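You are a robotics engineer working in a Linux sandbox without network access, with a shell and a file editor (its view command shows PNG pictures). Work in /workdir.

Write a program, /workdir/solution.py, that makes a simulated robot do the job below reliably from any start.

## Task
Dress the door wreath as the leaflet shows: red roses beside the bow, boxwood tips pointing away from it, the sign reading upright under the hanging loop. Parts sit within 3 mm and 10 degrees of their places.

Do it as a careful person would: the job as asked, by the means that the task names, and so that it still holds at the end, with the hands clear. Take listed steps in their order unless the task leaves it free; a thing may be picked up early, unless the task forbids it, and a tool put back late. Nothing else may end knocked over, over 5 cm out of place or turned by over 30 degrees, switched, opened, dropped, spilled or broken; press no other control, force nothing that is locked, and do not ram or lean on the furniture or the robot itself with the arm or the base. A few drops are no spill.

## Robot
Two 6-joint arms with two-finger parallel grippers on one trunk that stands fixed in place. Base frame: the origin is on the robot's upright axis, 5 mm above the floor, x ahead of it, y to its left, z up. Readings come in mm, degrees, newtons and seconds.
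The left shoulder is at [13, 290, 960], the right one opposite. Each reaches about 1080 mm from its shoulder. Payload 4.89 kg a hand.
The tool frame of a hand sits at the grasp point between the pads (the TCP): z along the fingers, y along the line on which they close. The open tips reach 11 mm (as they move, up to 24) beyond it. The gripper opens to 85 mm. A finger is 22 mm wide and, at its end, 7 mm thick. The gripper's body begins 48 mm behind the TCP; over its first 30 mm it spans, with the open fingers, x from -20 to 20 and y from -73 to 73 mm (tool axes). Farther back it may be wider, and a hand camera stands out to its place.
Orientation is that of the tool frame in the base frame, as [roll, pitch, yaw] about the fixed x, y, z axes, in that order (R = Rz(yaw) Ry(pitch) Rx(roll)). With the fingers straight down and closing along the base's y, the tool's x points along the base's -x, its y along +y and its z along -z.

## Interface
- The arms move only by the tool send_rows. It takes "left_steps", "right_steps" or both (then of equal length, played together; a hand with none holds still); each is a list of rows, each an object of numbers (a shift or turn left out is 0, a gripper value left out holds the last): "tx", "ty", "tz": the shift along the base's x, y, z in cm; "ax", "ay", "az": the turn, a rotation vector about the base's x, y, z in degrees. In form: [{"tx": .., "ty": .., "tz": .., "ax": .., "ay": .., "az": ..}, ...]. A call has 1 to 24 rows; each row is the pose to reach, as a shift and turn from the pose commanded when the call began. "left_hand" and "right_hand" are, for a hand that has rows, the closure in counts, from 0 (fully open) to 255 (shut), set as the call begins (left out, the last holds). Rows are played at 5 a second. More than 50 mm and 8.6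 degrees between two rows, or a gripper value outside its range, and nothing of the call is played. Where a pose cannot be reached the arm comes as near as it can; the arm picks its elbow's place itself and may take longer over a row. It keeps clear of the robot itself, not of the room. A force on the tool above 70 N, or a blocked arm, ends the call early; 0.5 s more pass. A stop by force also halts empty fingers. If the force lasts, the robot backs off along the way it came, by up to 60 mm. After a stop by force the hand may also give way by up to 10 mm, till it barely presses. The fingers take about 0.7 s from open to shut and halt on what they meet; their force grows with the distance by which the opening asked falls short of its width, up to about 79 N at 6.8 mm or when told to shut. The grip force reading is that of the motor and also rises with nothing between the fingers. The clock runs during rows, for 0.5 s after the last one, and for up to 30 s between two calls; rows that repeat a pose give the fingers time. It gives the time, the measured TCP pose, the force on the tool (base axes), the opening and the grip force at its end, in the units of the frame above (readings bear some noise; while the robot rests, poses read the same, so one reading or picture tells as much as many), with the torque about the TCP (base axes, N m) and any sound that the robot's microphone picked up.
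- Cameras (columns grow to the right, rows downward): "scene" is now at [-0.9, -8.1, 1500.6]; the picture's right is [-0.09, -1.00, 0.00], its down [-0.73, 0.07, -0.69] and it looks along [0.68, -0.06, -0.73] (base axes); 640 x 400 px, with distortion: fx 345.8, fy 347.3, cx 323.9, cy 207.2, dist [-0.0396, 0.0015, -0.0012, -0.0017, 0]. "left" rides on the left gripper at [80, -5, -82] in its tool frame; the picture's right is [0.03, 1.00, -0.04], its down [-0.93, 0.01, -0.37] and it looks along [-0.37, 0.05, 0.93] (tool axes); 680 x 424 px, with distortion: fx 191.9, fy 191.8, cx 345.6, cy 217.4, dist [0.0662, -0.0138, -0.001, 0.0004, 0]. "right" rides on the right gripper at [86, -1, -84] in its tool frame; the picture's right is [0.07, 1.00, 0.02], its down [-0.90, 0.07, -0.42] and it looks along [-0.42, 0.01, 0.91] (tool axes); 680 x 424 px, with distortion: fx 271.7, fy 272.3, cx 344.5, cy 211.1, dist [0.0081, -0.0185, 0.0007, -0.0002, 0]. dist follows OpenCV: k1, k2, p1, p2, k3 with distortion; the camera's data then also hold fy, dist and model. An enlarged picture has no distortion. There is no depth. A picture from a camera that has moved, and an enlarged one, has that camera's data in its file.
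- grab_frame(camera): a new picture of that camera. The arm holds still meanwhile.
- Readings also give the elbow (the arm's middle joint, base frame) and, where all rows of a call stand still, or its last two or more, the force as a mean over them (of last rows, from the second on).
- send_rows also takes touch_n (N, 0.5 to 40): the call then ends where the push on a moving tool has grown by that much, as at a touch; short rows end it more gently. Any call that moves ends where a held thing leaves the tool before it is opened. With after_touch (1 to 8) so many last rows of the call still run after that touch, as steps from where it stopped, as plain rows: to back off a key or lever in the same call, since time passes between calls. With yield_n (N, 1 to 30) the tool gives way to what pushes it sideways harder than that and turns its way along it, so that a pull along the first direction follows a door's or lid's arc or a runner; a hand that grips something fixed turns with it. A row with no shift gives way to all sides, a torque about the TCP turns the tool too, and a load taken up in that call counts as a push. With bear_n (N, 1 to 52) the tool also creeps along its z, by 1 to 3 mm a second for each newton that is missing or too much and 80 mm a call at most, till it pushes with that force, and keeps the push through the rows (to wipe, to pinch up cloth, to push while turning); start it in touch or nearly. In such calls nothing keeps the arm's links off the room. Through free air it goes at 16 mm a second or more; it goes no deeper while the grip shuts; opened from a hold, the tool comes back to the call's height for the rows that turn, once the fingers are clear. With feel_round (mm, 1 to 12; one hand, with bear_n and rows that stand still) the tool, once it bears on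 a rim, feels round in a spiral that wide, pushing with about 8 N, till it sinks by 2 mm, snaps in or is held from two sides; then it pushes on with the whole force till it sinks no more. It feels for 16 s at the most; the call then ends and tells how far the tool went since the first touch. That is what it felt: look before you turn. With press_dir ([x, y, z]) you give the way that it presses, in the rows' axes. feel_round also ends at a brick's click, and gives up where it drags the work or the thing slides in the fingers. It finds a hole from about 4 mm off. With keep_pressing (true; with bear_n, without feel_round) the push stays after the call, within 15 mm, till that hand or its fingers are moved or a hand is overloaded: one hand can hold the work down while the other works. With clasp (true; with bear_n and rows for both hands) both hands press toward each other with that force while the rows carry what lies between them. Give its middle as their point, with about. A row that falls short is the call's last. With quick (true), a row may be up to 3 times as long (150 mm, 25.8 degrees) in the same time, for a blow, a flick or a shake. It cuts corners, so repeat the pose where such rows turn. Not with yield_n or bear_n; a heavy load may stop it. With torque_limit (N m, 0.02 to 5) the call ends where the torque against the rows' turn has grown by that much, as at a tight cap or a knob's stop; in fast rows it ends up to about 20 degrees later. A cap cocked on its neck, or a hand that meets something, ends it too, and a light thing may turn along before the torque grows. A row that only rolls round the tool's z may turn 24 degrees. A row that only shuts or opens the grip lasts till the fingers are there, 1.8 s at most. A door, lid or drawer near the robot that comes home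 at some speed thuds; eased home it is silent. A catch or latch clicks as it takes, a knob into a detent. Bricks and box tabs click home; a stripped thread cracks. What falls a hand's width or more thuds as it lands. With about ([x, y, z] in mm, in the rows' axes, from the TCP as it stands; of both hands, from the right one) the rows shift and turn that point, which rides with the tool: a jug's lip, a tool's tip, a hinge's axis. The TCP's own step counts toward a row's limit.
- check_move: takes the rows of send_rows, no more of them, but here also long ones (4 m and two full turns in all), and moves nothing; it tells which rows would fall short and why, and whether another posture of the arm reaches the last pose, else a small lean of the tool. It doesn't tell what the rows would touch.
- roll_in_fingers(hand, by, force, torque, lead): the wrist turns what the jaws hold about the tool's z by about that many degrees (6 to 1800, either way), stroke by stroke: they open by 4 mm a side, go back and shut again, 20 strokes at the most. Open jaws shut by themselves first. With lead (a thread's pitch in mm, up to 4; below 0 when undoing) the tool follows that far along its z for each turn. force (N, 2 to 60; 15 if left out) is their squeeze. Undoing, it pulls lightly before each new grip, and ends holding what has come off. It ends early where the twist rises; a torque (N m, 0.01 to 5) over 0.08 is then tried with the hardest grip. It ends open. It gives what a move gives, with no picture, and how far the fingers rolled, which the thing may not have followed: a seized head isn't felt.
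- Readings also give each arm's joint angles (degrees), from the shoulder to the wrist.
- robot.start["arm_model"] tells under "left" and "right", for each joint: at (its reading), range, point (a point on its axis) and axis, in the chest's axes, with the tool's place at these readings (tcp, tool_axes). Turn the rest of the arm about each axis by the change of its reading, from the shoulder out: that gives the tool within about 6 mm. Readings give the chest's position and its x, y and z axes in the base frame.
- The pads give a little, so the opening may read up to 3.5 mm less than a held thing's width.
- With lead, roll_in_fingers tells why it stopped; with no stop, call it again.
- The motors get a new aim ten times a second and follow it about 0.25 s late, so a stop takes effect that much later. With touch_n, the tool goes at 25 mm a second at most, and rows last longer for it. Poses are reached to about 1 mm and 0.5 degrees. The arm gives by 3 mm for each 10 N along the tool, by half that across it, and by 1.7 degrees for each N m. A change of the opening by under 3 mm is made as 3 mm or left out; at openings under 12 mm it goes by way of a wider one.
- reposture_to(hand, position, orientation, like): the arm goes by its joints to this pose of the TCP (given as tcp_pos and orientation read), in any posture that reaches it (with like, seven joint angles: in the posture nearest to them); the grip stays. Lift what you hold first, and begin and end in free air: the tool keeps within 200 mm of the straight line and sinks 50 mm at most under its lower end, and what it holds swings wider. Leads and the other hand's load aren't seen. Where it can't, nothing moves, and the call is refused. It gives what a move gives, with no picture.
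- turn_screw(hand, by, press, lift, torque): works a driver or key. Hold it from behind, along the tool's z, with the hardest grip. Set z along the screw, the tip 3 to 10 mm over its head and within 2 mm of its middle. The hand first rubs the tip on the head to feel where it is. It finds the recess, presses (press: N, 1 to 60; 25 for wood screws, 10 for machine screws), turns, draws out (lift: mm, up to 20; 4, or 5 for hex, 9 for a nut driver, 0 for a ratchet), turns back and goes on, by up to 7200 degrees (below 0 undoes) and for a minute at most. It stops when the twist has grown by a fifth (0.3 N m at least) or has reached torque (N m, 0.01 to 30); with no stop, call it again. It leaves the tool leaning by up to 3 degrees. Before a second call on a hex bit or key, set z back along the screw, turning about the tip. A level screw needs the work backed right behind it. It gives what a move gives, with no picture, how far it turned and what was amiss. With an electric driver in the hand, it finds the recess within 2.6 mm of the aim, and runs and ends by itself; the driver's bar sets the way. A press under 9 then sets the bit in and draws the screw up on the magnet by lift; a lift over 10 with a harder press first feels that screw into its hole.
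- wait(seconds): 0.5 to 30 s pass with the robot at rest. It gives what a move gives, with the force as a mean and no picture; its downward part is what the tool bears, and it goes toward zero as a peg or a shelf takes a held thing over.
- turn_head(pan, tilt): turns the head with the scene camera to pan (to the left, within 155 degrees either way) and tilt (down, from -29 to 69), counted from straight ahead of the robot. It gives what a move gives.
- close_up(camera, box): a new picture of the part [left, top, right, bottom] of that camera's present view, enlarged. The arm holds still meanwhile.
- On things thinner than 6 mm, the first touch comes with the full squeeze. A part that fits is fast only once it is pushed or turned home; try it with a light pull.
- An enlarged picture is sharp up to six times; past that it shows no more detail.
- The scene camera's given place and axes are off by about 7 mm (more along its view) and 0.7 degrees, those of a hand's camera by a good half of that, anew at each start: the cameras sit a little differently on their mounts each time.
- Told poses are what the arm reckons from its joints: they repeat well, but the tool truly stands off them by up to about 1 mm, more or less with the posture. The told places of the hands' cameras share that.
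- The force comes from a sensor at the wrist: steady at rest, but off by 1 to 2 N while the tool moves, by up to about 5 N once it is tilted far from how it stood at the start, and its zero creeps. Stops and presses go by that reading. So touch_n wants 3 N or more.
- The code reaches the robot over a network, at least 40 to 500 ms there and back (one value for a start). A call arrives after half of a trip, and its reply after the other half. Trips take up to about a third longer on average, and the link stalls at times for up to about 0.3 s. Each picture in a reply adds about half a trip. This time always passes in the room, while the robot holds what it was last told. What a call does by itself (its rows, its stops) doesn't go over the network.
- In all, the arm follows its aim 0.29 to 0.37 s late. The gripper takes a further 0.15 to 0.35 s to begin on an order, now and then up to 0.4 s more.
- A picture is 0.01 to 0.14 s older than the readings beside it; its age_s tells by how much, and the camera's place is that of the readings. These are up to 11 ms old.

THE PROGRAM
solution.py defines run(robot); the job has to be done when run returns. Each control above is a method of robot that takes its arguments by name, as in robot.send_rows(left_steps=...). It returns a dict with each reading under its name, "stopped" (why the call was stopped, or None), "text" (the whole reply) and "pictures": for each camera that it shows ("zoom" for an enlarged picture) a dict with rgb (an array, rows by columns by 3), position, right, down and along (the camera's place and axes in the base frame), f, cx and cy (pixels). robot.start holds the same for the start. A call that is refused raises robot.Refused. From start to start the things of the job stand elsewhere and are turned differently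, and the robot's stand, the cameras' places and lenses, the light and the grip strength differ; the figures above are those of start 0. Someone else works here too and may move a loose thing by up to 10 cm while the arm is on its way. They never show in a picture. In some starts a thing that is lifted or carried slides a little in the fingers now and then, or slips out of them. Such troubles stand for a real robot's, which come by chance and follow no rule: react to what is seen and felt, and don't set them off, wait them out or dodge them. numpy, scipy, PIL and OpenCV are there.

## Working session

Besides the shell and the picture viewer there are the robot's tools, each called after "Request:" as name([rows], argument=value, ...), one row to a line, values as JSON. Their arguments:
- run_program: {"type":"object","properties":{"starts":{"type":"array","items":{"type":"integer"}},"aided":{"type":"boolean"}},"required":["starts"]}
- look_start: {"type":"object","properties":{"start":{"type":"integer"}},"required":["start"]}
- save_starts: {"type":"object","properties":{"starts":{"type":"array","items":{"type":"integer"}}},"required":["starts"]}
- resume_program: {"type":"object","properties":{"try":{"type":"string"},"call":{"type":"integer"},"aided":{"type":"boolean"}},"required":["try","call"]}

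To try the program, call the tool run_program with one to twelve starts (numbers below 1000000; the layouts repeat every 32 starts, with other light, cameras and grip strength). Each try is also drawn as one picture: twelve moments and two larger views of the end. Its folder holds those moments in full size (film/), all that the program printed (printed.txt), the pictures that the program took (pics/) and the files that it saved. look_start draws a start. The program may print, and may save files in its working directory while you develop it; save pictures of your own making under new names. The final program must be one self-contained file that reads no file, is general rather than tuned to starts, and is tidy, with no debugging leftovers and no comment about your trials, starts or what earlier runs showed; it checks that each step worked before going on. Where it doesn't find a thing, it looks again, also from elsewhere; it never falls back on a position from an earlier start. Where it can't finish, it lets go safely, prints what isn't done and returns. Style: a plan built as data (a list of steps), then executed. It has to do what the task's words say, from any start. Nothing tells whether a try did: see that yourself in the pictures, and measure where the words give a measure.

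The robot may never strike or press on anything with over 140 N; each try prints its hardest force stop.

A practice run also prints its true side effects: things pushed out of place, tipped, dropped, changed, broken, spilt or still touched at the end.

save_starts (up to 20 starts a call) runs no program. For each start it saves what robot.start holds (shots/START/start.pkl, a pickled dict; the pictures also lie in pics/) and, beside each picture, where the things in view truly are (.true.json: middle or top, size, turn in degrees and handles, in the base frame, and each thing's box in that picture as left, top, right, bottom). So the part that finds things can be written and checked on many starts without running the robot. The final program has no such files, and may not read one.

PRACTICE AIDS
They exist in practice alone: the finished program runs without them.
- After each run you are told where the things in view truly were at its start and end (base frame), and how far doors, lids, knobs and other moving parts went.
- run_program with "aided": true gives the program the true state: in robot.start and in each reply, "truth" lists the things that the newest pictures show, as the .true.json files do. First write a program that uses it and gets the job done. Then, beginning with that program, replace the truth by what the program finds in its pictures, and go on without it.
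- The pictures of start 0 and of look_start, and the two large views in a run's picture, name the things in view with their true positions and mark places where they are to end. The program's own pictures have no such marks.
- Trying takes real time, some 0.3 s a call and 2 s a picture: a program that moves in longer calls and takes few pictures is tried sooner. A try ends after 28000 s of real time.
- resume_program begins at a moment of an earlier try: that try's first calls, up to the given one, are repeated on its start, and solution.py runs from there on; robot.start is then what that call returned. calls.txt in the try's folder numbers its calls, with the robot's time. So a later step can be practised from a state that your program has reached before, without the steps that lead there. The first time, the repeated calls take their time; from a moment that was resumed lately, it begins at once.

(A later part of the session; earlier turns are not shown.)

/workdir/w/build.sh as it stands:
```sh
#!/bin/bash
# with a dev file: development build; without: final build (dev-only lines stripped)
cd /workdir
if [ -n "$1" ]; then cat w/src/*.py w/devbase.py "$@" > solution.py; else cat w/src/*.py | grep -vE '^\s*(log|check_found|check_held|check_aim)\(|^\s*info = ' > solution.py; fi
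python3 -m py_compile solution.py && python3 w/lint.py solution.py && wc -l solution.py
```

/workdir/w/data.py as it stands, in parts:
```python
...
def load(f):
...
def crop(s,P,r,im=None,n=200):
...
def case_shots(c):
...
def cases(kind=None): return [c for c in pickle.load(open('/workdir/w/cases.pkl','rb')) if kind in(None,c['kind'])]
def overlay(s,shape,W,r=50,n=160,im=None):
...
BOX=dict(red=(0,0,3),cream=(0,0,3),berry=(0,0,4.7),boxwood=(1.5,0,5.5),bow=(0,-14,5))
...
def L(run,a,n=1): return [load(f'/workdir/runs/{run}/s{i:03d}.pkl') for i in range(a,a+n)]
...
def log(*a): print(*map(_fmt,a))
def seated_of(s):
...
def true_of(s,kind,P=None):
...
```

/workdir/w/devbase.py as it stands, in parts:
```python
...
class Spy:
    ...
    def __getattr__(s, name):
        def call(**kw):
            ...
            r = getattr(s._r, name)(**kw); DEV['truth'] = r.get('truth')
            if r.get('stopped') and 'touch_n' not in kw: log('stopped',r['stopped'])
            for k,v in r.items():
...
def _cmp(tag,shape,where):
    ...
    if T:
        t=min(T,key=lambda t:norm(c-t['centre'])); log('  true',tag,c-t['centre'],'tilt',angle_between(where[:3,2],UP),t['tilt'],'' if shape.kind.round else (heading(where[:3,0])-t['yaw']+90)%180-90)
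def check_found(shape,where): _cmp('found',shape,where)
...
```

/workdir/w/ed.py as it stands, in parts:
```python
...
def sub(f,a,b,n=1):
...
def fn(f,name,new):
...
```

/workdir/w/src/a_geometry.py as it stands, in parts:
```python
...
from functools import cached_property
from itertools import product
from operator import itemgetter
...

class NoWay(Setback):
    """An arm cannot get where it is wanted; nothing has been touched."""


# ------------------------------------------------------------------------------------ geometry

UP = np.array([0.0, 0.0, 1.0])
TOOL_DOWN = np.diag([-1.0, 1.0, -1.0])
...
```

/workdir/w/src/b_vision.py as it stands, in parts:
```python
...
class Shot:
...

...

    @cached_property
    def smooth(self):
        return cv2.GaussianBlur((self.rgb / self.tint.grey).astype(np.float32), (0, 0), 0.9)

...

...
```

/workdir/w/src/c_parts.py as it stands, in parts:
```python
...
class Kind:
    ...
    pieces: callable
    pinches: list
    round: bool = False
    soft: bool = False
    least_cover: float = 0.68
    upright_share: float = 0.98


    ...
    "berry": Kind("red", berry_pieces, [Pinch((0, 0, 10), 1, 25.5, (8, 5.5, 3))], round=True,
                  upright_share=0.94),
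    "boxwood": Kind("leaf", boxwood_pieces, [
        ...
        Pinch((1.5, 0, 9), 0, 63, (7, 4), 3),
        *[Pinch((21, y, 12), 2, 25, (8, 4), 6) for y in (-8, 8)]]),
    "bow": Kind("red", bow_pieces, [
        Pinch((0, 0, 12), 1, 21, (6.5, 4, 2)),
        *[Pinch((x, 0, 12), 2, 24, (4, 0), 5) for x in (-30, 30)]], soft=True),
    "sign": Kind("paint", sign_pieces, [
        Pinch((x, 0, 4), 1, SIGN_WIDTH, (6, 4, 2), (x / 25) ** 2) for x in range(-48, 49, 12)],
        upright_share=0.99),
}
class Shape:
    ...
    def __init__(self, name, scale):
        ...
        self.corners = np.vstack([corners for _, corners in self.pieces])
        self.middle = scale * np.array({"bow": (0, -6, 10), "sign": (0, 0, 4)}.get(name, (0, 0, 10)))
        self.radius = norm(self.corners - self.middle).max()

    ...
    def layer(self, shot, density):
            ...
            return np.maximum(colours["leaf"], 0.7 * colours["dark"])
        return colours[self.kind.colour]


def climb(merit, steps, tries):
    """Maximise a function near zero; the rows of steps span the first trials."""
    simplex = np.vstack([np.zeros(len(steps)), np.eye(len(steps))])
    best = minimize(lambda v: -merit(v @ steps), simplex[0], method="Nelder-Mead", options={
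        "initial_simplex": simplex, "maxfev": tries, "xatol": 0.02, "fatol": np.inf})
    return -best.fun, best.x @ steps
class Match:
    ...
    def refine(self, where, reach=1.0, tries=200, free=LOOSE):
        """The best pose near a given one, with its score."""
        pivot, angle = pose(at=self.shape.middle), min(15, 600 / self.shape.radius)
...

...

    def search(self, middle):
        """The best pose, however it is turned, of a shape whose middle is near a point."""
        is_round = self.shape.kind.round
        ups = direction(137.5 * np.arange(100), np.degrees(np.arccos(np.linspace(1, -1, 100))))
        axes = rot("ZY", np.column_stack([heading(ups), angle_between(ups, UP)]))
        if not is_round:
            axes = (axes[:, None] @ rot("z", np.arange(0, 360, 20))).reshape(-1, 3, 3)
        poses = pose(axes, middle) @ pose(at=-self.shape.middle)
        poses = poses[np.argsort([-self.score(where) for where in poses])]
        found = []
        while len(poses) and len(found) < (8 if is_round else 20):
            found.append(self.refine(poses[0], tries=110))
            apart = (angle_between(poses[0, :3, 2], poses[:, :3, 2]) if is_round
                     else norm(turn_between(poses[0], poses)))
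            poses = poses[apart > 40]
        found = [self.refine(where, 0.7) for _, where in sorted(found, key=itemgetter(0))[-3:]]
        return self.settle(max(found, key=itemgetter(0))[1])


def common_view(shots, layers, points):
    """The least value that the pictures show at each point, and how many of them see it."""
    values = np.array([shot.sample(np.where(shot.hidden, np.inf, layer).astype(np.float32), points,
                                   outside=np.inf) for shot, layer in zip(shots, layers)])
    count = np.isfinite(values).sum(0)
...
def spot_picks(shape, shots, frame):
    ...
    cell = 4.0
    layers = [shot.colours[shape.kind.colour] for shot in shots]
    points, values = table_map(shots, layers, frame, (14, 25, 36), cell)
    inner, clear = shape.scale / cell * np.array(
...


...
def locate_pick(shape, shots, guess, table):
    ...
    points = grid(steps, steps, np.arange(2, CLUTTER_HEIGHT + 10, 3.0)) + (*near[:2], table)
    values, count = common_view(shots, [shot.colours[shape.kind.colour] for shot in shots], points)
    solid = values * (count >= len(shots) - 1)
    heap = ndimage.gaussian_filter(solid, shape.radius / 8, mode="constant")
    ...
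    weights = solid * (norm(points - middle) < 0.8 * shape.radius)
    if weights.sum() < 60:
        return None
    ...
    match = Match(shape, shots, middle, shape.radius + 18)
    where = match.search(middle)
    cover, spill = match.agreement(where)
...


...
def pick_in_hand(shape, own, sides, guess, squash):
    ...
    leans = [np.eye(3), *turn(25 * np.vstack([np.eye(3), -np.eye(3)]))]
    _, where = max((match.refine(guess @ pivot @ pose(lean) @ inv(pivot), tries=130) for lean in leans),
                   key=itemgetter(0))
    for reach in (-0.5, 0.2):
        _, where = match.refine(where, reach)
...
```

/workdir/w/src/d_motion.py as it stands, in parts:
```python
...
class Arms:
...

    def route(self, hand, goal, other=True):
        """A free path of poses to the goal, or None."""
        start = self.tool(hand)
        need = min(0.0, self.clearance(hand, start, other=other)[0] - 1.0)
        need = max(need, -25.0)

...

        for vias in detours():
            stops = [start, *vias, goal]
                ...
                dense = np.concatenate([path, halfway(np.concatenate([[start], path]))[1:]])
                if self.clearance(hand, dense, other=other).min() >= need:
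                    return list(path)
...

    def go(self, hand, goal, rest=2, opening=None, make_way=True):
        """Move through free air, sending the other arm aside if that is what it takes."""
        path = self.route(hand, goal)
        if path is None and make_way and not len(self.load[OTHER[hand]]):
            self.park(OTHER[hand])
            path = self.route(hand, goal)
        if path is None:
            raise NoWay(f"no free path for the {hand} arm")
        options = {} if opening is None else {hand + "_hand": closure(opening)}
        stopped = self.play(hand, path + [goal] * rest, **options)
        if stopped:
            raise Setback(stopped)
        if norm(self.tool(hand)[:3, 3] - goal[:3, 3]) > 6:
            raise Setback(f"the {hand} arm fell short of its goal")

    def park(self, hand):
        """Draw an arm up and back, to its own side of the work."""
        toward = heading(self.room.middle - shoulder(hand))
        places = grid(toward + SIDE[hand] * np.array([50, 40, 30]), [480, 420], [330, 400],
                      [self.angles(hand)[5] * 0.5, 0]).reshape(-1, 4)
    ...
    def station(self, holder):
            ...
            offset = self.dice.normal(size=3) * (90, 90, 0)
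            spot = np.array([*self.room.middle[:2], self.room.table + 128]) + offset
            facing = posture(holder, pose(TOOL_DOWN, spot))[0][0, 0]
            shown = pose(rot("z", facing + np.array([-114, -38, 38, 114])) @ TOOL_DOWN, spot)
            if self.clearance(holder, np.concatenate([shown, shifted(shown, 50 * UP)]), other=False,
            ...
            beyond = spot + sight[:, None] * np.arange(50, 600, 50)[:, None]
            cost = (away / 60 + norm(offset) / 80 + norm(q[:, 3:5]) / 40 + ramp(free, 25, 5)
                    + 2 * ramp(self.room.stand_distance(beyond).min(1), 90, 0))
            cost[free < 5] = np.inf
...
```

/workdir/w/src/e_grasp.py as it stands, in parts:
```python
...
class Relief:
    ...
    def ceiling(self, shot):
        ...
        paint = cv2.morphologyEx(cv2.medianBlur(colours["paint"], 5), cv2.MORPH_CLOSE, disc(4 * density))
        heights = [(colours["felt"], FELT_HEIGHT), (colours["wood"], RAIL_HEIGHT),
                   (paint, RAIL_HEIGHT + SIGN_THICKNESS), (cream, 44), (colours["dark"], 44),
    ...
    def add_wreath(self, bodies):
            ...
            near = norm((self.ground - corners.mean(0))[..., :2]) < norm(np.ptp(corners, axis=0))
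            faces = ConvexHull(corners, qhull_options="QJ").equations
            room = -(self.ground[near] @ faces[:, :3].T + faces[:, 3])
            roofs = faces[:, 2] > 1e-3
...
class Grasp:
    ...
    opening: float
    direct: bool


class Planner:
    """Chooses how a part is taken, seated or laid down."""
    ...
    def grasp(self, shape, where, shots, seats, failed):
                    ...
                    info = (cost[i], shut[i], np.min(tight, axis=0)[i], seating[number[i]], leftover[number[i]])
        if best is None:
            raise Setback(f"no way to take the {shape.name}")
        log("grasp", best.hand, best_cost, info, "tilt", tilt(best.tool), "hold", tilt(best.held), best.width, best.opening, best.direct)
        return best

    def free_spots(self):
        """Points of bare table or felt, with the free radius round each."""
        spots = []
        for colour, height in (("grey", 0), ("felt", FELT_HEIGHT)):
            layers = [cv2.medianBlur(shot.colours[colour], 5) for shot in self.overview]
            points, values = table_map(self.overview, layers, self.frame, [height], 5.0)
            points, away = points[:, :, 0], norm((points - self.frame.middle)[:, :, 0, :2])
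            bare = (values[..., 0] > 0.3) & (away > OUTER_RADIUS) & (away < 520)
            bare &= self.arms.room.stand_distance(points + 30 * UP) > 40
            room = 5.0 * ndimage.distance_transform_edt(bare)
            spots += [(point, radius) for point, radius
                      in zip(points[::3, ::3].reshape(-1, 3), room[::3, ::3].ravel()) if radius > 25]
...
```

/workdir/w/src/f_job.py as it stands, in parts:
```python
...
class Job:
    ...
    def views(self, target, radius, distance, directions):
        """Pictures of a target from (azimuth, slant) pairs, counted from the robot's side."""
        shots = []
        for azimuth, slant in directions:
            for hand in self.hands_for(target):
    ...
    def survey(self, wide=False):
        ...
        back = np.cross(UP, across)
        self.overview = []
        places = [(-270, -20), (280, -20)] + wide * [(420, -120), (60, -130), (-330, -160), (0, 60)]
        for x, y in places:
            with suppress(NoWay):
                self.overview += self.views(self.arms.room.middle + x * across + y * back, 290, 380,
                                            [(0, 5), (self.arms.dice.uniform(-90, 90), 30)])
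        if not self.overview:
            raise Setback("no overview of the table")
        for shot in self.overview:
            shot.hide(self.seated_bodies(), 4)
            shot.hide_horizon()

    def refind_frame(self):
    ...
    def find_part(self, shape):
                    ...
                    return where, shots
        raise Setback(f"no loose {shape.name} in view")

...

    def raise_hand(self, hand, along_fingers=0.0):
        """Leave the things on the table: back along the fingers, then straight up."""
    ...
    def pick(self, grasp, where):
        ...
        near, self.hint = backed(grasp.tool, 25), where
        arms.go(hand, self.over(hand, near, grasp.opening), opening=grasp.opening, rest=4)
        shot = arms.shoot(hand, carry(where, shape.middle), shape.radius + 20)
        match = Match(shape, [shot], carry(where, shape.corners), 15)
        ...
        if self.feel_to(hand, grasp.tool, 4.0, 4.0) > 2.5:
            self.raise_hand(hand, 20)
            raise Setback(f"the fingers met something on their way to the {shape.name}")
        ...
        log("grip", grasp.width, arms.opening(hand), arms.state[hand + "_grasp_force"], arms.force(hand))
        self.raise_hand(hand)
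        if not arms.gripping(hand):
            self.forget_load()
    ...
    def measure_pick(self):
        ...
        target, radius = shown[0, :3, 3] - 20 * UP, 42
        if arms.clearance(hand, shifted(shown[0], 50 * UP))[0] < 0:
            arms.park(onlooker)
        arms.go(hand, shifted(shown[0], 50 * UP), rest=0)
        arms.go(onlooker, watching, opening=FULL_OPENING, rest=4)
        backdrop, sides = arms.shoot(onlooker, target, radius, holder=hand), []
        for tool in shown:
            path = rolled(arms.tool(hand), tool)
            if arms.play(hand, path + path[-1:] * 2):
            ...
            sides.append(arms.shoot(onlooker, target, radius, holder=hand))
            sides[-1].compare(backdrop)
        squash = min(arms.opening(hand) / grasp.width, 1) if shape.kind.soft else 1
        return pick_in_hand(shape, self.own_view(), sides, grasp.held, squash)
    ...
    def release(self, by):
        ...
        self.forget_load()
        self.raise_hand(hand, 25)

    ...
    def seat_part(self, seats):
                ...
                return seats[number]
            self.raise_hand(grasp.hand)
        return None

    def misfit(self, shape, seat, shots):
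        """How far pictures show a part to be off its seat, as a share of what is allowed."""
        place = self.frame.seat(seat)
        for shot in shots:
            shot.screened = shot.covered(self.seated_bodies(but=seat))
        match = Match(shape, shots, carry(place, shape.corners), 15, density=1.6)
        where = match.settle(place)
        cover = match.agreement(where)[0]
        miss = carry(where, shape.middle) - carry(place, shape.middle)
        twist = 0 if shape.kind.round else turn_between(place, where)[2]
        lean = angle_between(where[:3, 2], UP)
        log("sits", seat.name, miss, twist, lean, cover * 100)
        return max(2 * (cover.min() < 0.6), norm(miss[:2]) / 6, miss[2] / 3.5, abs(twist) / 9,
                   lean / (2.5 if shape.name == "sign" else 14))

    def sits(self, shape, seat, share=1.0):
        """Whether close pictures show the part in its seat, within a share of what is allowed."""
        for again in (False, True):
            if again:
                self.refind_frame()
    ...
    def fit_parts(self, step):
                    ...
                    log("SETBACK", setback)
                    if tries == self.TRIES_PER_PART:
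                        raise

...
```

View /workdir/w/a.png

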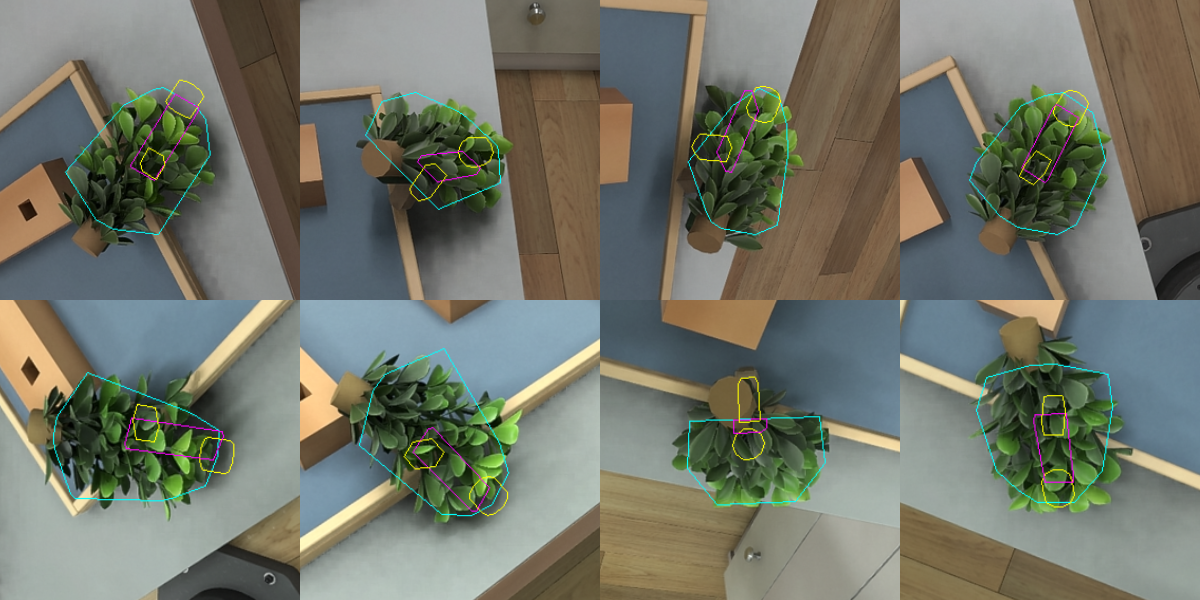

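```bash
cd /workdir; export OMP_NUM_THREADS=1; cat > /tmp/t.py <<'E'
import sys; sys.path.insert(0,'w')
import data; from data import *
rows=[]
for run,a in (('014_start3',104),('014_start25',140)):
    S=L(run,a,4); F=Frame(*S[0].d['frame']); sh=Shape('boxwood',F.scale)
    W=locate_pick(sh,S,pose(at=S[0].d['target']-sh.middle),F.table); t=true_of(S[0],'box')
    m=Match(sh,S,carry(W,sh.middle),sh.radius+18)
    R=[m.refine(pose(swing(UP,direction(az,t['tilt']))@rot('z',t['yaw']),t['centre'])@pose(at=-np.array(BOX['boxwood']))) for az in range(0,360,45)]
    sc,V=max(R,key=itemgetter(0)); V=m.settle(V); log(m.score(W),m.score(V),[r[0] for r in R],heading(V[:3,0]),angle_between(V[:3,2],UP),100*m.agreement(V), carry(V,sh.middle)-carry(W,sh.middle))
    g=lambda v:cv2.resize(np.clip(np.dstack([v[1][5],v[1][1],v[1][4]])*127+127,0,255).astype(np.uint8),(150,150))
    rows.append(np.hstack([overlay(s,sh,V,55,150) for s in S]+[g(v) for v in m.views]))
cv2.imwrite('w/a.png',np.vstack(rows))
E
python3 /tmp/t.py
```

```text
locate boxwood [408 -175 757] 37.5 [78 81 84 87] [15.7 19.6 21.3 17.0]
5933 7961 [7895 7907 7901 7921 7805 7930 7942 7944] -99 41.0 [[86 90 91 92] [6.5 7.1 11.2 7.5]] [2.1 11.8 7.9]
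locate boxwood [668 -410 759] 49.1 [77 79 82 85] [15.8 21.3 9.7 32.6]
6737 8101 [8081 8080 8074 8054 8068 8085 8074 8093] -104 31.7 [[82 83 75 86] [7.7 8.4 14.7 8.1]] [4.2 10.0 8.1]
```

View /workdir/w/a.png

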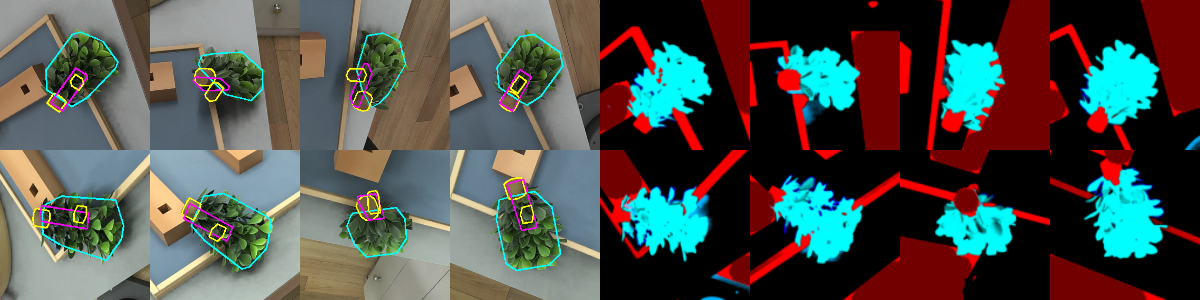

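```bash
cd /workdir/w; export OMP_NUM_THREADS=1 OPENBLAS_NUM_THREADS=1; python3 - <<'E'
from ed import *
sub('c','''        self.middle = scale * np.array({"bow": (0, -6, 10), "sign": (0, 0, 4)}.get(name, (0, 0, 10)))
''','''        self.middle = scale * np.array(self.kind.middle)
''')
sub('c','''    pinches: list
''','''    pinches: list
    middle: tuple = (0, 0, 10)
''')
sub('c','''(8, 4), 6) for y in (-8, 8)]]),''','''(8, 4), 6) for y in (-8, 8)]], middle=(7, 0, 11.5)),''')
sub('c','''for x in (-30, 30)]], soft=True),''','''for x in (-30, 30)]], middle=(0, -6, 10), soft=True),''')
sub('c','''        upright_share=0.99),''','''        middle=(0, 0, 4), upright_share=0.99),''')
fn('c','search','''
    def search(self, middle):
        """The best pose, however it is turned, of a shape whose middle is near a point."""
        is_round = self.shape.kind.round
        ups = direction(137.5 * np.arange(100), np.degrees(np.arccos(np.linspace(1, -1, 100))))
        axes = rot("ZY", np.column_stack([heading(ups), angle_between(ups, UP)]))
        if not is_round:
            axes = (axes[:, None] @ rot("z", np.arange(0, 360, 20))).reshape(-1, 3, 3)
        found = []
        for spacing in (40, 65):
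            poses = pose(axes, middle) @ pose(at=-self.shape.middle)
            poses = poses[np.argsort([-self.score(where) for where in poses])]
            enough = len(found) + (8 if is_round else 24)
            while len(poses) and len(found) < enough:
                found.append(self.refine(poses[0], tries=110))
                apart = (angle_between(poses[0, :3, 2], poses[:, :3, 2]) if is_round
                         else norm(turn_between(poses[0], poses)))
                poses = poses[apart > spacing]
            found.sort(key=itemgetter(0))
            middle = carry(found[-1][1], self.shape.middle)
        found = [self.refine(where, 0.7) for _, where in found[-5:]]
        return self.settle(max(found, key=itemgetter(0))[1])
''')
sub('e','''            faces = ConvexHull(corners, qhull_options="QJ").equations
''','''            faces = ConvexHull(np.vstack([corners, corners - CLUTTER_HEIGHT * UP])).equations
''')
sub('devbase.py',"(heading(where[:3,0])-t['yaw']+90)%180-90","(heading(where[:3,0])-t['yaw']+180)%360-180")
sub('devbase.py',"log('stopped',r['stopped'])","log('stopped',r['stopped'],[r[h+'_tcp_pos'] for h in SIDE if h+'_steps' in kw])")
E
cat > t_loc.py <<'E'
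# t_loc.py kinds(comma) runglob... : re-run locate_pick on recorded examine groups, print outliers
import sys; sys.path.insert(0,'/workdir/w')
import data,re; from data import *
from multiprocessing import Pool
def items(run):
    for l in open(run+'/log.txt'):
        m=re.match(r'\S+ s(\d+) locate (\w+)',l)
        if m: yield (os.path.basename(run),int(m[1]),m[2])
def one(it):
    out=[]; data.log=lambda *a:out.append(a)
    if isinstance(it,dict): S=case_shots(it); kind=it['kind']; name=it['files'][0][-20:]
    else:
        run,n,kind=it; S=L(run,n-4,4); S=[s for s in S if norm(s.d['target']-S[-1].d['target'])<.1]; name=f'{run} {n-4}'
        for s in S: s.hide(seated_of(s),2)
    F=Frame(*S[0].d['frame']); sh=Shape(kind,F.scale); t0=time.time()
    W=locate_pick(sh,S,pose(at=S[0].d['target']-sh.middle),F.table); t=S[-1].d['truth'] and true_of(S[-1],kind)
    if not t or norm(t['centre']-S[0].d['target'])>50: return name,kind,W is not None,'false',out[-1][-2:] if out else ''
    if W is None: return name,kind,True,'MISSED',t['tilt'],out[-1][-3:] if out else ''
    e=carry(W,F.scale*np.array(BOX[kind]))-t['centre']; dt=angle_between(W[:3,2],UP)-t['tilt']; dy=0 if sh.kind.round or t['tilt']>60 else (heading(W[:3,0])-t['yaw']+180)%360-180
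    return name,kind,norm(e)>2.8 or abs(dt)>7 or abs(dy)>6,e,t['tilt'],dt,dy,out[-1][-2:],time.time()-t0
if __name__=='__main__':
    K=sys.argv[1].split(','); I=[]
    for g in sys.argv[2:]: I+=[c for c in cases() if c['kind'] in K] if g=='old' else [i for r in sorted(glob.glob('/workdir/runs/'+g)) for i in items(r) if i[2] in K]
    R=Pool(2).map(one,I); print(len(R),'cases')
    for r in R:
        if r[2]: print(*map(data._fmt,r))
E
time python3 t_loc.py boxwood,red,cream,berry,bow '014_*' old
```

```text
155 cases
014_start25 205 berry True [0.1 -0.1 -0.3] 58 -7.5 0 [[89 90 85 91] [0.0 0.0 0.0 0.0]] 0.6Traceback (most recent call last):
    return a.ndim
           ^^^^^^
AttributeError: 'tuple' object has no attribute 'ndim'

During handling of the above exception, another exception occurred:

Traceback (most recent call last):
  File "/workdir/w/t_loc.py", line 26, in <module>
    if r[2]: print(*map(data._fmt,r))
             ~~~~~^^^^^^^^^^^^^^^^^^^
  File "/workdir/w/data.py", line 56, in _fmt
    if isinstance(v,(tuple,list,np.ndarray)) and np.ndim(v): return '['+' '.join(_fmt(x) for x in v)+']'
                                                 ~~~~~~~^^^
ValueError: setting an array element with a sequence. The requested array has an inhomogeneous shape after 1 dimensions. The detected shape was (3,) + inhomogeneous part.

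real	2m17.427s
user	4m22.311s
sys	0m1.485s
```

```bash
cd /workdir/w; export OMP_NUM_THREADS=1 OPENBLAS_NUM_THREADS=1; sed -i 's/if isinstance(v,(tuple,list,np.ndarray)) and np.ndim(v)/if isinstance(v,(tuple,list)) or isinstance(v,np.ndarray) and v.ndim/' data.py devbase.py; python3 t_loc.py boxwood,red,cream,berry,bow '014_*' old; ./lg 014_start8 560 592; ./lg 014_start8 0 2000 'sits' | tail -13; ./lg 014_start2 1400 1412
```

```text
155 cases
014_start25 205 berry True [0.1 -0.1 -0.3] 58 -7.5 0 [[89 90 85 91] [0.0 0.0 0.0 0.0]] 0.7
010_start39/s027.pkl berry True MISSED 90 [0.0 [96 99 91 99] [60 63 48.1 74]]
/010_start5/s023.pkl berry True MISSED 144 
010_start63/s023.pkl berry True MISSED 139 
563 s105 feel [-0.2 -0.4 2.5] [-0.3 -0.8 1.8] the force on the tool changed
577 s108 sits lower left boxwood [-1 -1.4 2.7] -4.3 0 [85 86 83]
580 s109 frame [-0.9 -0.1 0] 0.3 7
590 s112 sits lower left boxwood [-1.3 -0.6 2.8] -3.6 0 [85 85 83]
590 s112 SETBACK the lower left boxwood does not sit right
590 s112 guess boxwood [576 -188 761]
1217 s236 sits sign [0.2 0.5 -1] 0.2 0 [92 90 90]
1217 s236 sits bow [0.1 1.1 1] -1 0 [93 94 87]
1217 s236 sits left red rose [0.1 1.2 0.5] 0 0 [92 98 87]
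1217 s236 sits right red rose [-0.4 0.8 0.2] 0 0 [98 95 90]
1217 s236 sits lower left boxwood [-1.7 0.7 0.5] -1.6 0 [85 86 82]
1217 s236 sits lower right boxwood [0.1 1.8 0.1] -1.4 0 [84 88 81]
1217 s236 sits upper right boxwood [-0.1 1.5 -0.2] 0.8 0 [83 81 83]
1217 s236 sits upper left boxwood [-0.7 3.1 -1.2] -0.8 0 [80 84 85]
1217 s236 sits left berries [-0.4 1.6 -0.4] 0 0 [87 87 99]
1217 s236 sits right berries [-0.1 1.7 0] 0 0 [81 83 92]
1217 s236 sits left cream rose [-1.6 1.2 1.9] 0 0 [94 82 98]
1217 s236 sits right cream rose [-0.6 0.4 2.6] 0 0 [89 86 96]
1228 s239 sits right cream rose [-1.2 0.6 1.8] 0 0 [89 92 93]
1411 s288 SETBACK the right arm fell short of its goal
1411 s288 guess boxwood [786 -197 766]
```

```bash
cd /workdir; export OMP_NUM_THREADS=1; cat > w/t_sits.py <<'E'
import sys,re,glob,pickle,numpy as np,collections
np.set_printoptions(precision=1,suppress=True)
D=collections.defaultdict(list)
for r in sorted(sum([glob.glob('/workdir/runs/'+g) for g in sys.argv[1:]],[])):
    for l in open(r+'/log.txt'):
        m=re.match(r'\S+ s(\d+) sits ([a-z ]+) \[(.*?)\] (\S+) (\S+) \[(.*)\]',l)
        if m:
            kind=[k for k in('sign','bow','red','cream','berr','box') if k in m[2]][0]; v=list(map(float,m[3].split()))
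            D[kind].append([np.hypot(*v[:2]),v[2],float(m[4]),float(m[5]),min(map(float,m[6].split()))])
for k,v in D.items(): v=np.array(v); print(k,len(v),'xy,z,twist,lean,cover: min',v.min(0),'med',np.median(v,0),'90%',np.percentile(v,90,axis=0),'max',v.max(0))
E
python3 w/t_sits.py '014_*'; w/show.py 014_start8 3 300 105 | cut -c1-90;  cat > /tmp/t.py <<'E'
import sys; sys.path.insert(0,'w')
import data; from data import *
cv2.imwrite('w/a.png',np.hstack([crop(s,s.d['target'],60,np.uint8(s.rgb*(1-.5*s.hidden[...,None])),150) for c in cases('berry') if c['files'][0][-16:] in('_start5/s023.pkl','start63/s023.pkl') for s in case_shots(c)]))
E
python3 /tmp/t.py
```

```text
sign 11 xy,z,twist,lean,cover: min [ 0.1 -1.6 -0.2  0.  84. ] med [ 0.6 -0.1  0.2  0.  90. ] 90% [ 2.9  0.3  0.4  0.  92. ] max [ 3.4  1.3  0.5 14.1 93. ]
bow 10 xy,z,twist,lean,cover: min [ 0.1 -0.2 -2.5  0.  87. ] med [ 1.   0.6 -0.4  0.  91.5] 90% [ 2.5  1.2  0.6  0.  92.1] max [ 2.7  1.7  1.1  0.  93. ]
red 19 xy,z,twist,lean,cover: min [ 0.1  0.   0.   0.  83. ] med [ 1.2  0.8  0.   0.  95. ] 90% [ 2.8  1.1  0.   0.  97.2] max [ 3.9  1.4  0.   0.  98. ]
box 38 xy,z,twist,lean,cover: min [ 0.3 -1.2 -4.3  0.  78. ] med [ 1.5  1.1  0.2  0.  82. ] 90% [ 3.2  2.   2.   0.  84. ] max [ 3.8  2.8  3.9 17.9 85. ]
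berr 17 xy,z,twist,lean,cover: min [ 0.1 -0.4  0.   0.   0. ] med [ 0.8  0.6  0.   0.  85. ] 90% [ 2.2  0.8  0.   0.  89. ] max [ 2.7  0.9  0.   0.  90. ]
cream 20 xy,z,twist,lean,cover: min [ 0.1  0.6  0.   0.  82. ] med [ 1.2  1.8  0.   0.  88. ] 90% [ 2.4  2.7  0.   0.  94.1] max [ 3.1  3.5  0.   0.  96. ]
105 570.7 boxwood pick [576.0, -187.0, 757.0] 0 82.0 open {'left': 84.8, 'right': 85.0}
```

View /workdir/w/a.png

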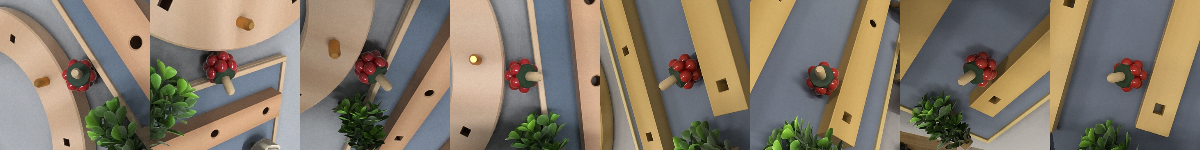

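```bash
cd /workdir/w; export OMP_NUM_THREADS=1 OPENBLAS_NUM_THREADS=1; python3 - <<'E'
from ed import *
sub('c','''        return colours[self.kind.colour]

''','''        return colours[self.kind.colour]

    def blobs(self, shot, density):
        """Patches of the part's colour, with their gaps filled."""
        return cv2.morphologyEx(shot.colours[self.kind.colour], cv2.MORPH_CLOSE,
                                disc(min(self.kind.gaps * density, 25)))

''')
sub('c','''    least_cover: float = 0.68
''','''    gaps: float = 2.0
    least_cover: float = 0.68
''')
sub('c','''                  upright_share=0.94),''','''                  gaps=8.0, upright_share=0.94),''')
sub('c','''    layers = [shot.colours[shape.kind.colour] for shot in shots]
    points, values = table_map(shots, layers, frame, (14, 25, 36), cell)''','''    layers = [shape.blobs(shot, shot.local_density(frame.table)) for shot in shots]
    points, values = table_map(shots, layers, frame, (14, 25, 36), cell)''')
sub('c','''    values, count = common_view(shots, [shot.colours[shape.kind.colour] for shot in shots], points)
''','''    layers = [shape.blobs(shot, shot.pixels_per_mm(near)) for shot in shots]
    values, count = common_view(shots, layers, points)
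''')
sub('c','if weights.sum() < 60:','if weights.sum() < 12:')
E
cd ..; cat w/t_survey.py | head -30; cat > /tmp/t.py <<'E'
import sys,re; sys.path.insert(0,'w')
import data; from data import *
data.log=lambda *a:None
def ratio(sh,S,W):
    m=Match(sh,S,carry(W,sh.corners),15,density=1.6); mid=carry(W,sh.middle); B=m.search(mid); b=m.refine(B,.3)[0]
    l,U=m.refine(pose(at=mid-sh.middle),free=Match.UPRIGHT); return int(100*l/b),int(angle_between(B[:3,2],UP))
for kind in('berry','red','cream'):
    o=[]
    for c in cases(kind):
        S=case_shots(c); F=Frame(*S[0].d['frame']); sh=Shape(kind,F.scale); W=locate_pick(sh,S,pose(at=S[0].d['target']-sh.middle),F.table)
        t=true_of(S[-1],kind)['tilt']
        if t>20: o.append((t,ratio(sh,S[:3],W)[0]) if W is not None else (t,None))
    print(kind,sorted(o,key=itemgetter(0))); o=[]
    for r in glob.glob('runs/014_*'):
        for l in open(r+'/log.txt'):
            m=re.match(r'\S+ s(\d+) sits ([a-z ]+) \[',l)
            if m and kind[:4] in m[2]:
                S=L(r[5:],int(m[1])-3,3); F=Frame(*S[0].d['frame']); seat=[t for t in HOLES if t.name==m[2]][0]; sh=Shape(kind,F.scale)
                for s in S: s.d['seated']=[n for n in s.d['seated'] if n!=m[2]]; s.screened=s.covered(seated_of(s))
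                o.append(ratio(sh,S,F.seat(seat)))
    print(' seated',sorted(o)[:9])
E
python3 /tmp/t.py
```

```text
import sys; sys.path.insert(0,'/workdir/w')
from data import *
import data; data.log=lambda *a:print('   ',*a)
for r in RUNS:
    S=shots(r); F=Frame(*S[-1].d['frame']); O=[s for s in S if s.d['tag']=='survey']; T=[t for s in O for t in s.d['truth']]+start_truth(int(r.split('start')[1]))+[c['truth'] for c in cases() if c['run']==r[-2:]]
    corr={c:[inv(s.told)@s.pose for s in S[13:] if s.camera==c][0] for c in SIDE}
    for s in S[1:3]: s.pose=s.told@corr[s.camera]
    room=Room(F.middle,F.table); room.stand=find_stand(S[1],S[2],F.table)
    for s in O: s.hide(room.sheet_patches()); s.hide_horizon()
    o=r[-2:]; t0=time.time()
    for name in KINDS:
        sh=Shape(name,F.scale); G=(spot_sign if name=='sign' else spot_picks)(sh,O,F); o+=' |'+name[:3]
        for g in G[:dict(boxwood=5,bow=2,berry=0).get(name,3)]:
            p=carry(g,sh.middle); t=min(T,key=lambda t:norm(p-t['centre'])); d=norm(p-t['centre']); o+=' %s%d'%(t['name'][:2] if d<30 else '?',d)
        if name=='sign':
            V=[s for s in S if s.d['tag'][:3]=='wel']; data.log=lambda *a:globals().update(L=a); W=locate_sign(sh,V,G[0]); t=[t for t in T if 'sign' in t['name']][0]
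            o+=f" {None if W is None else (carry(W,sh.middle)-t['centre']).round().astype(int)} {int(L[-1])} {W is not None and int((heading(W[:3,0])-t['yaw']+90)%360-90)}"
    print(o,'%.1f'%(time.time()-t0))
berry [(90, 59), (90, None), (109, 50), (139, 23), (139, 12), (144, 21)]
 seated [(0, 48), (89, 50), (89, 85), (90, 44), (92, 67), (97, 0), (98, 0), (99, 0), (99, 0)]
red [(34, 86), (42, 80), (90, 59), (131, 47), (180, 48), (180, 48)]
 seated [(99, 0), (99, 0), (99, 0), (99, 0), (99, 0), (99, 0), (99, 0), (99, 0), (99, 0)]
cream [(35, 83), (74, 77), (89, 63), (180, 59)]
 seated [(93, 18), (98, 0), (98, 0), (98, 0), (98, 0), (99, 0), (99, 0), (99, 0), (99, 0)]
```

```bash
cd /workdir/w; export OMP_NUM_THREADS=1 OPENBLAS_NUM_THREADS=1; python3 - <<'E'
from ed import *
sub('a','''class NoWay(Setback):
    """An arm cannot get where it is wanted; nothing has been touched."""
''','''class NoWay(Setback):
    """An arm cannot get where it is wanted; nothing has been touched."""


class Missing(Setback):
    """A part has been looked for all over the table."""
''')
# ---- in-hand fallback
sub('c','''        return self.settle(max(found, key=itemgetter(0))[1])
''','''        return max(found, key=itemgetter(0))
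''')
sub('c','''        """The best pose, however it is turned, of a shape whose middle is near a point."""''','''        """The best pose, however it is turned, with the middle near a point: (score, pose)."""''')
sub('c','''        """The best pose near a given one, with its score."""''','''        """The best pose near a given one: (score, pose)."""''')
sub('c','where = match.search(middle)','where = match.settle(match.search(middle)[1])')
sub('c','''    _, where = max((match.refine(guess @ pivot @ pose(lean) @ inv(pivot), tries=130) for lean in leans),
                   key=itemgetter(0))
''','''    found = [match.refine(guess @ pivot @ pose(lean) @ inv(pivot), tries=130) for lean in leans]
    score, where = match.refine(max(found, key=itemgetter(0))[1], 0.7)
    other_score, other = match.search(carry(where, shape.middle))
    if other_score > 1.02 * score:
        where = other
''')
# ---- motion
sub('d','''    def route(self, hand, goal, other=True):
        """A free path of poses to the goal, or None."""''','''    def route(self, hand, goal, tries=None):
        """A free path of poses to the goal, or None. The straight way is tried first."""''')
sub('d','self.clearance(hand, start, other=other)[0] - 1.0)','self.clearance(hand, start)[0] - 1.0)')
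sub('d','self.clearance(hand, dense, other=other)','self.clearance(hand, dense)')
sub('d','for vias in detours():','for vias in islice(detours(), tries):')
sub('a','from itertools import product','from itertools import islice, product')
fn('d','go','''
    def go(self, hand, goal, rest=2, opening=None, make_way=True):
        """Move through free air. The other arm is sent aside where there is no way round it, or
        where a load would have to be carried high."""
        path = self.route(hand, goal, tries=4 if len(self.load[hand]) else None)
        if path is None and make_way and not len(self.load[OTHER[hand]]):
            with suppress(NoWay):
                self.park(OTHER[hand])
            path = self.route(hand, goal)
        if path is None:
            raise NoWay(f"no free path for the {hand} arm")
        options = {} if opening is None else {hand + "_hand": closure(opening)}
        stopped = self.play(hand, path + [goal] * rest, **options)
        if stopped:
            raise Setback(stopped)
        if norm(self.tool(hand)[:3, 3] - goal[:3, 3]) > 6:
            log("SHORT", posture(hand, goal)[0], self.angles(hand), self.state[hand + "_joint angles"], self.state["text"][:300])
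            raise NoWay(f"the {hand} arm fell short of its goal")
''')
sub('d','''            spot = np.array([*self.room.middle[:2], self.room.table + 128]) + offset
''','''            spot = np.array([*self.room.middle[:2], self.room.table + 128]) + offset
            outward = offset @ unit(self.room.middle - self.room.stand[0][:3, 3])
''')
sub('d','''            cost = (away / 60 + norm(offset) / 80 + norm(q[:, 3:5]) / 40 + ramp(free, 25, 5)
                    + 2 * ramp(self.room.stand_distance(beyond).min(1), 90, 0))''','''            cost = (away / 60 + norm(offset) / 80 + max(outward, 0) / 30 + norm(q[:, 3:5]) / 40
                    + ramp(free, 25, 5) + 2 * ramp(self.room.stand_distance(beyond).min(1), 90, 0))''')
# ---- floor
sub('b','''    @cached_property
    def grain(self):''','''    def floor(self, table):
        """A mask of the wooden floor: wood that spreads wider than anything on the table."""
        wide = 36 * self.local_density(table)
        wood = cv2.morphologyEx((self.colours["wood"] > 0.3).astype(np.uint8), cv2.MORPH_CLOSE, disc(2))
        core = cv2.distanceTransform(wood * (1 - self.hidden), cv2.DIST_L2, 5) > wide
        return wood * (cv2.distanceTransform((~core).astype(np.uint8), cv2.DIST_L2, 5) < 1.15 * wide)

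    @cached_property
    def grain(self):''')
sub('e','''        heights = [(colours["felt"], FELT_HEIGHT), (colours["wood"], RAIL_HEIGHT),''','''        wood = colours["wood"] * (1 - shot.floor(self.frame.table))
        heights = [(colours["felt"], FELT_HEIGHT), (wood, RAIL_HEIGHT),''')
sub('e','''    direct: bool

''','''    direct: bool
    lift: list = None

''')
sub('e','''        if best is None:
            raise Setback(f"no way to take the {shape.name}")
''','''        if best is None:
            raise Setback(f"no way to take the {shape.name}")
        best.lift = self.lift(best, relief, shots)
''')
sub('e','''    def free_spots(self):
        """Points of bare table or felt, with the free radius round each."""
        spots = []
        for colour, height in (("grey", 0), ("felt", FELT_HEIGHT)):
            layers = [cv2.medianBlur(shot.colours[colour], 5) for shot in self.overview]
            points, values = table_map(self.overview, layers, self.frame, [height], 5.0)
            points, away = points[:, :, 0], norm((points - self.frame.middle)[:, :, 0, :2])
            bare = (values[..., 0] > 0.3) & (away > OUTER_RADIUS) & (away < 520)
            bare &= self.arms.room.stand_distance(points + 30 * UP) > 40
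            room = 5.0 * ndimage.distance_transform_edt(bare)
''','''    def lift(self, grasp, relief, shots):
        """The shifts by which a part is lifted out; near the table's edge they lead inward."""
        where = grasp.tool @ grasp.held
        ways = direction(np.arange(0, 360, 15), 90)
        brink = np.any([shot.sample(shot.floor(self.frame.table), relief.ground.mean((0, 1)) + radius * ways)
                        for shot in shots for radius in (40, 60, 80)], axis=0)
        inward = -unit(ways[brink].sum(0))
        rises = [4, 10, 18] if angle_between(where[:3, 2], UP) < 15 else [3, 6]
        for more, far in [([], 70), ([22], 60), ([22, 36], 50), ([25, 50], 0)]:
            path = [z * UP for z in rises + more]
            path += list(np.linspace(path[-1], far * inward + 60 * UP, 5)[1:])
            tools = shifted(grasp.tool, np.linspace(path[-5], path[-1], 12))
            free = np.minimum(relief.clearance(tools, grasp.width),
                              relief.distance(carry(tools @ grasp.held, grasp.shape.corners)).min(1))
            if (free.min() >= min(free[0], 2)
                    and self.arms.clearance(grasp.hand, tools, grasp.width, low=True, other=False).min() > 0):
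                break
        return path

    def free_spots(self):
        """Points of bare felt or table, with the free radius round each. They all lie between
        the boards, the frame and the leaflet, and so are sure to be on the table."""
        spots = []
        sheet, half, _ = self.arms.room.stand
        landmarks = carry(sheet, block((-half, half), [0], [0]))
        for colour, height in (("felt", FELT_HEIGHT), ("grey", 0)):
            layers = [cv2.medianBlur(shot.colours[colour], 5) for shot in self.overview]
            points, values = table_map(self.overview, layers, self.frame, [height], 5.0)
            points, away = points[:, :, 0], norm((points - self.frame.middle)[:, :, 0, :2])
            bare = (values[..., 0] > 0.3) & (away > OUTER_RADIUS) & (away < 450)
            bare &= self.arms.room.stand_distance(points + 30 * UP) > 40
            room = 5.0 * ndimage.distance_transform_edt(bare)
            if colour == "felt":
                landmarks = np.vstack([landmarks, points[(room > 12) | (away < INNER_RADIUS)]])
            sides = ConvexHull(landmarks[:, :2]).equations
            room *= (points[..., :2] @ sides[:, :2].T + sides[:, 2]).max(2) < 0
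''')
sub('e','''best.width, best.opening, best.direct)''','''best.width, best.opening, best.direct, best.lift[-1][:2])''')
# ---- job
fn('f','raise_hand','''
    def raise_hand(self, hand, shifts):
        """Leave the things on the table: by way of some shifts, then straight up."""
        arms = self.arms
        path = list(shifted(arms.tool(hand), np.array(shifts)))
        top = self.over(hand, path[-1])
        if arms.play(hand, path + straight(path[-1], top, 25)[1:]):
            arms.line(hand, self.over(hand, arms.tool(hand)), step=15)

    def back_out(self, hand):
        """Draw the open fingers out along their length, and raise the hand."""
        self.raise_hand(hand, [-by * self.arms.tool(hand)[:3, 2] for by in (7, 15, 25)])
''')
sub('f','self.raise_hand(hand, 20)','self.back_out(hand)')
sub('f','self.raise_hand(hand, 25)','self.back_out(hand)')
sub('f','''        self.raise_hand(hand)
        if not arms.gripping''','''        self.raise_hand(hand, grasp.lift)
        if not arms.gripping''')
sub('f','self.raise_hand(grasp.hand)','self.raise_hand(grasp.hand, [5 * UP])')
sub('f','self.raise_hand(hand)','self.raise_hand(hand, [5 * UP, 15 * UP])')
sub('f','''        arms.go(hand, self.over(hand, near, grasp.opening), opening=grasp.opening, rest=4)
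''','''        if arms.clearance(hand, shifted(grasp.tool, np.array(grasp.lift)), low=True).min() < 0:
            arms.park(OTHER[hand])
        arms.go(hand, self.over(hand, near, grasp.opening), opening=grasp.opening, rest=4)
''')
sub('f','''        if arms.clearance(hand, shifted(shown[0], 50 * UP))[0] < 0:
            arms.park(onlooker)
        arms.go(hand, shifted(shown[0], 50 * UP), rest=0)
        arms.go(onlooker, watching, opening=FULL_OPENING, rest=4)
        backdrop, sides = arms.shoot(onlooker, target, radius, holder=hand), []
        for tool in shown:
''','''        arms.go(hand, shown[0], rest=0)
        arms.go(onlooker, watching, opening=FULL_OPENING, rest=0)
        sides = []
        for tool in [*shown, shifted(shown[-1], 50 * UP)]:
''')
sub('f','''            sides[-1].compare(backdrop)
''','''        backdrop = sides.pop()
        for side in sides:
            side.compare(backdrop)
''')
sub('f','''        self.overview = []
        places =''','''        shots = []
        places =''')
sub('f','''                self.overview += self.views(self.arms.room.middle + x * across + y * back, 290, 380,
                                            [(0, 5), (self.arms.dice.uniform(-90, 90), 30)])
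        if not self.overview:
            raise Setback("no overview of the table")
        for shot in self.overview:
            shot.hide(self.seated_bodies(), 4)
            shot.hide_horizon()
''','''                shots += self.views(self.arms.room.middle + x * across + y * back, 290, 380,
                                    [(0, 5), (self.arms.dice.uniform(-90, 90), 30)])
        if not shots:
            raise Setback("no overview of the table")
        for shot in shots:
            shot.hide(self.seated_bodies(), 4)
            shot.hide_horizon()
        self.overview = shots
''')
sub('f','raise Setback(f"no loose','raise Missing(f"no loose')
sub('f','''                    if tries == self.TRIES_PER_PART:
''','''                    if tries >= (2 if isinstance(setback, Missing) else self.TRIES_PER_PART):
''')
fn('f','misfit','''
    def misfit(self, shape, seat, shots):
        """How far pictures show a part to be off its seat, as a share of what is allowed."""
        place = self.frame.seat(seat)
        middle = carry(place, shape.middle)
        for shot in shots:
            shot.screened = shot.covered(self.seated_bodies(but=seat))
        match = Match(shape, shots, carry(place, shape.corners), 15, density=1.6)
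        score, level = match.refine(match.refine(place, free=Match.UPRIGHT)[1], -0.4, free=Match.UPRIGHT)
        best, leaning = match.search(middle) if shape.kind.round else match.refine(level)
        cover = match.agreement(level)[0]
        miss = carry(level, shape.middle) - middle
        twist = 0 if shape.kind.round else turn_between(place, level)[2]
        slope = angle_between(leaning[:3, 0], UP) - 90 if seat == SIGN_SEAT else 0
        log("sits", seat.name, miss, twist, 100 * score / max(best, 1), cover * 100)
        if np.median(cover) < 0.65 or score < 0.78 * best:
            return np.inf
        return max(norm(miss[:2]) / 7, (miss[2] - 1) / 3.5, abs(twist) / 9, abs(slope) / 2.5)
''')
E
cd ..; w/build.sh w/dev_full.py; cat > w/t_plan.py <<'E'
# t_plan.py run n kind [rest] : re-plan the grasp for the examine group that starts at shot n
import sys; sys.path.insert(0,'/workdir/w')
import data; from data import *
class R0:
    start=pickle.load(open('/workdir/shots/0/start.pkl','rb'))
def setup(run,n,kind):
    S=L(run,n,3 if kind=='sign' else 4); d=S[-1].d; F=Frame(*d['frame']); sh=Shape(kind,F.scale); B=seated_of(S[0])
    for s in S: s.hide(B,2)
    O=[];i=n
    while i>0:
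        i-=1; t=pickle.load(open(f'/workdir/runs/{run}/s{i:03d}.pkl','rb'))['tag']
        if t=='survey': O+=L(run,i)
        elif O: break
    for s in O: s.hide(seated_of(s),4); s.hide_horizon()
    A=Arms(R0); A.room=Room(F.middle,F.table); A.room.stand=d['stand']
    W=locate_pick(sh,S,pose(at=d['target']-sh.middle),F.table); seats=[t for t in HOLES if t.kind==kind and t.name not in d['seated']]
    return S,F,sh,Planner(A,F,O,B),W,seats
def relief_image(rel,tool=None,opening=0,n=400):
    im=cv2.applyColorMap(np.uint8(np.clip(rel.height*4.5,0,255)),cv2.COLORMAP_TURBO)[40:121,40:121]; im=cv2.resize(im,(n,n),interpolation=cv2.INTER_NEAREST)
    if tool is not None:
        for p in (carry(tool,finger_points(opening)[:24])-rel.ground[40,40])/2.5+.5: cv2.circle(im,(int(p[1]*n/81),int(p[0]*n/81)),2,(255,255,255),-1)
    return im[::-1,::-1]
if __name__=='__main__':
    S,F,sh,P,W,seats=setup(sys.argv[1],int(sys.argv[2]),sys.argv[3]); t0=time.time()
    g=P.grasp(sh,W,S,seats,[]); log('time',time.time()-t0,g.lift)
    if len(sys.argv)>4: P.resting(g)
    rel=Relief(W[:3,3],F).carve(P.overview,S,sh.bodies(W)).add_wreath(P.seated)
    for s in S:
        for b in gripper_blocks(g.tool,g.opening)[:4]: cv2.polylines(s.rgb,[s.outline(b)],True,(255,255,255),1)
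    cv2.imwrite('/workdir/w/a.png',np.hstack([overlay(s,sh,W,75,260) for s in S]+[relief_image(rel,g.tool,g.opening,260)]))
E
python3 w/t_plan.py 014_start14 41 red rest;  python3 w/t_plan.py 014_start2 123 boxwood rest
```

```text
2244 solution.py
locate red [963 -335 758] 0.0 [96 95 96 96] [0.0 0.0 0.0 0.0]
grasp right 0.6 [0.0 15.8 0.0 0.0 2.0] tilt 0.0 hold 0.0 32.2 45.2 True [0.0 0.0]
time 2.4 [[0.0 0.0 4.0] [0.0 0.0 10.0] [0.0 0.0 18.0] [0.0 0.0 28.5] [0.0 0.0 39.0] [0.0 0.0 49.5] [0.0 0.0 60]]
rest 4.7 [655 -256 785] tilt 2.0 lean 2.0
locate boxwood [695 -447 754] 22.2 [87 88 90 87] [7.6 11.3 9.9 7.5]
grasp right 1.4 [1.1 4.4 0.0 0.2 2.0] tilt 10.4 hold 12.0 48.0 61 True [49.5 49.5]
time 1.3 [[0.0 0.0 3.0] [0.0 0.0 6.0] [12.4 12.4 19.5] [24.7 24.7 33.0] [37.1 37.1 46.5] [49.5 49.5 60]]
rest 7.5 [655 -357 780] tilt 10.0 lean 2.0
```

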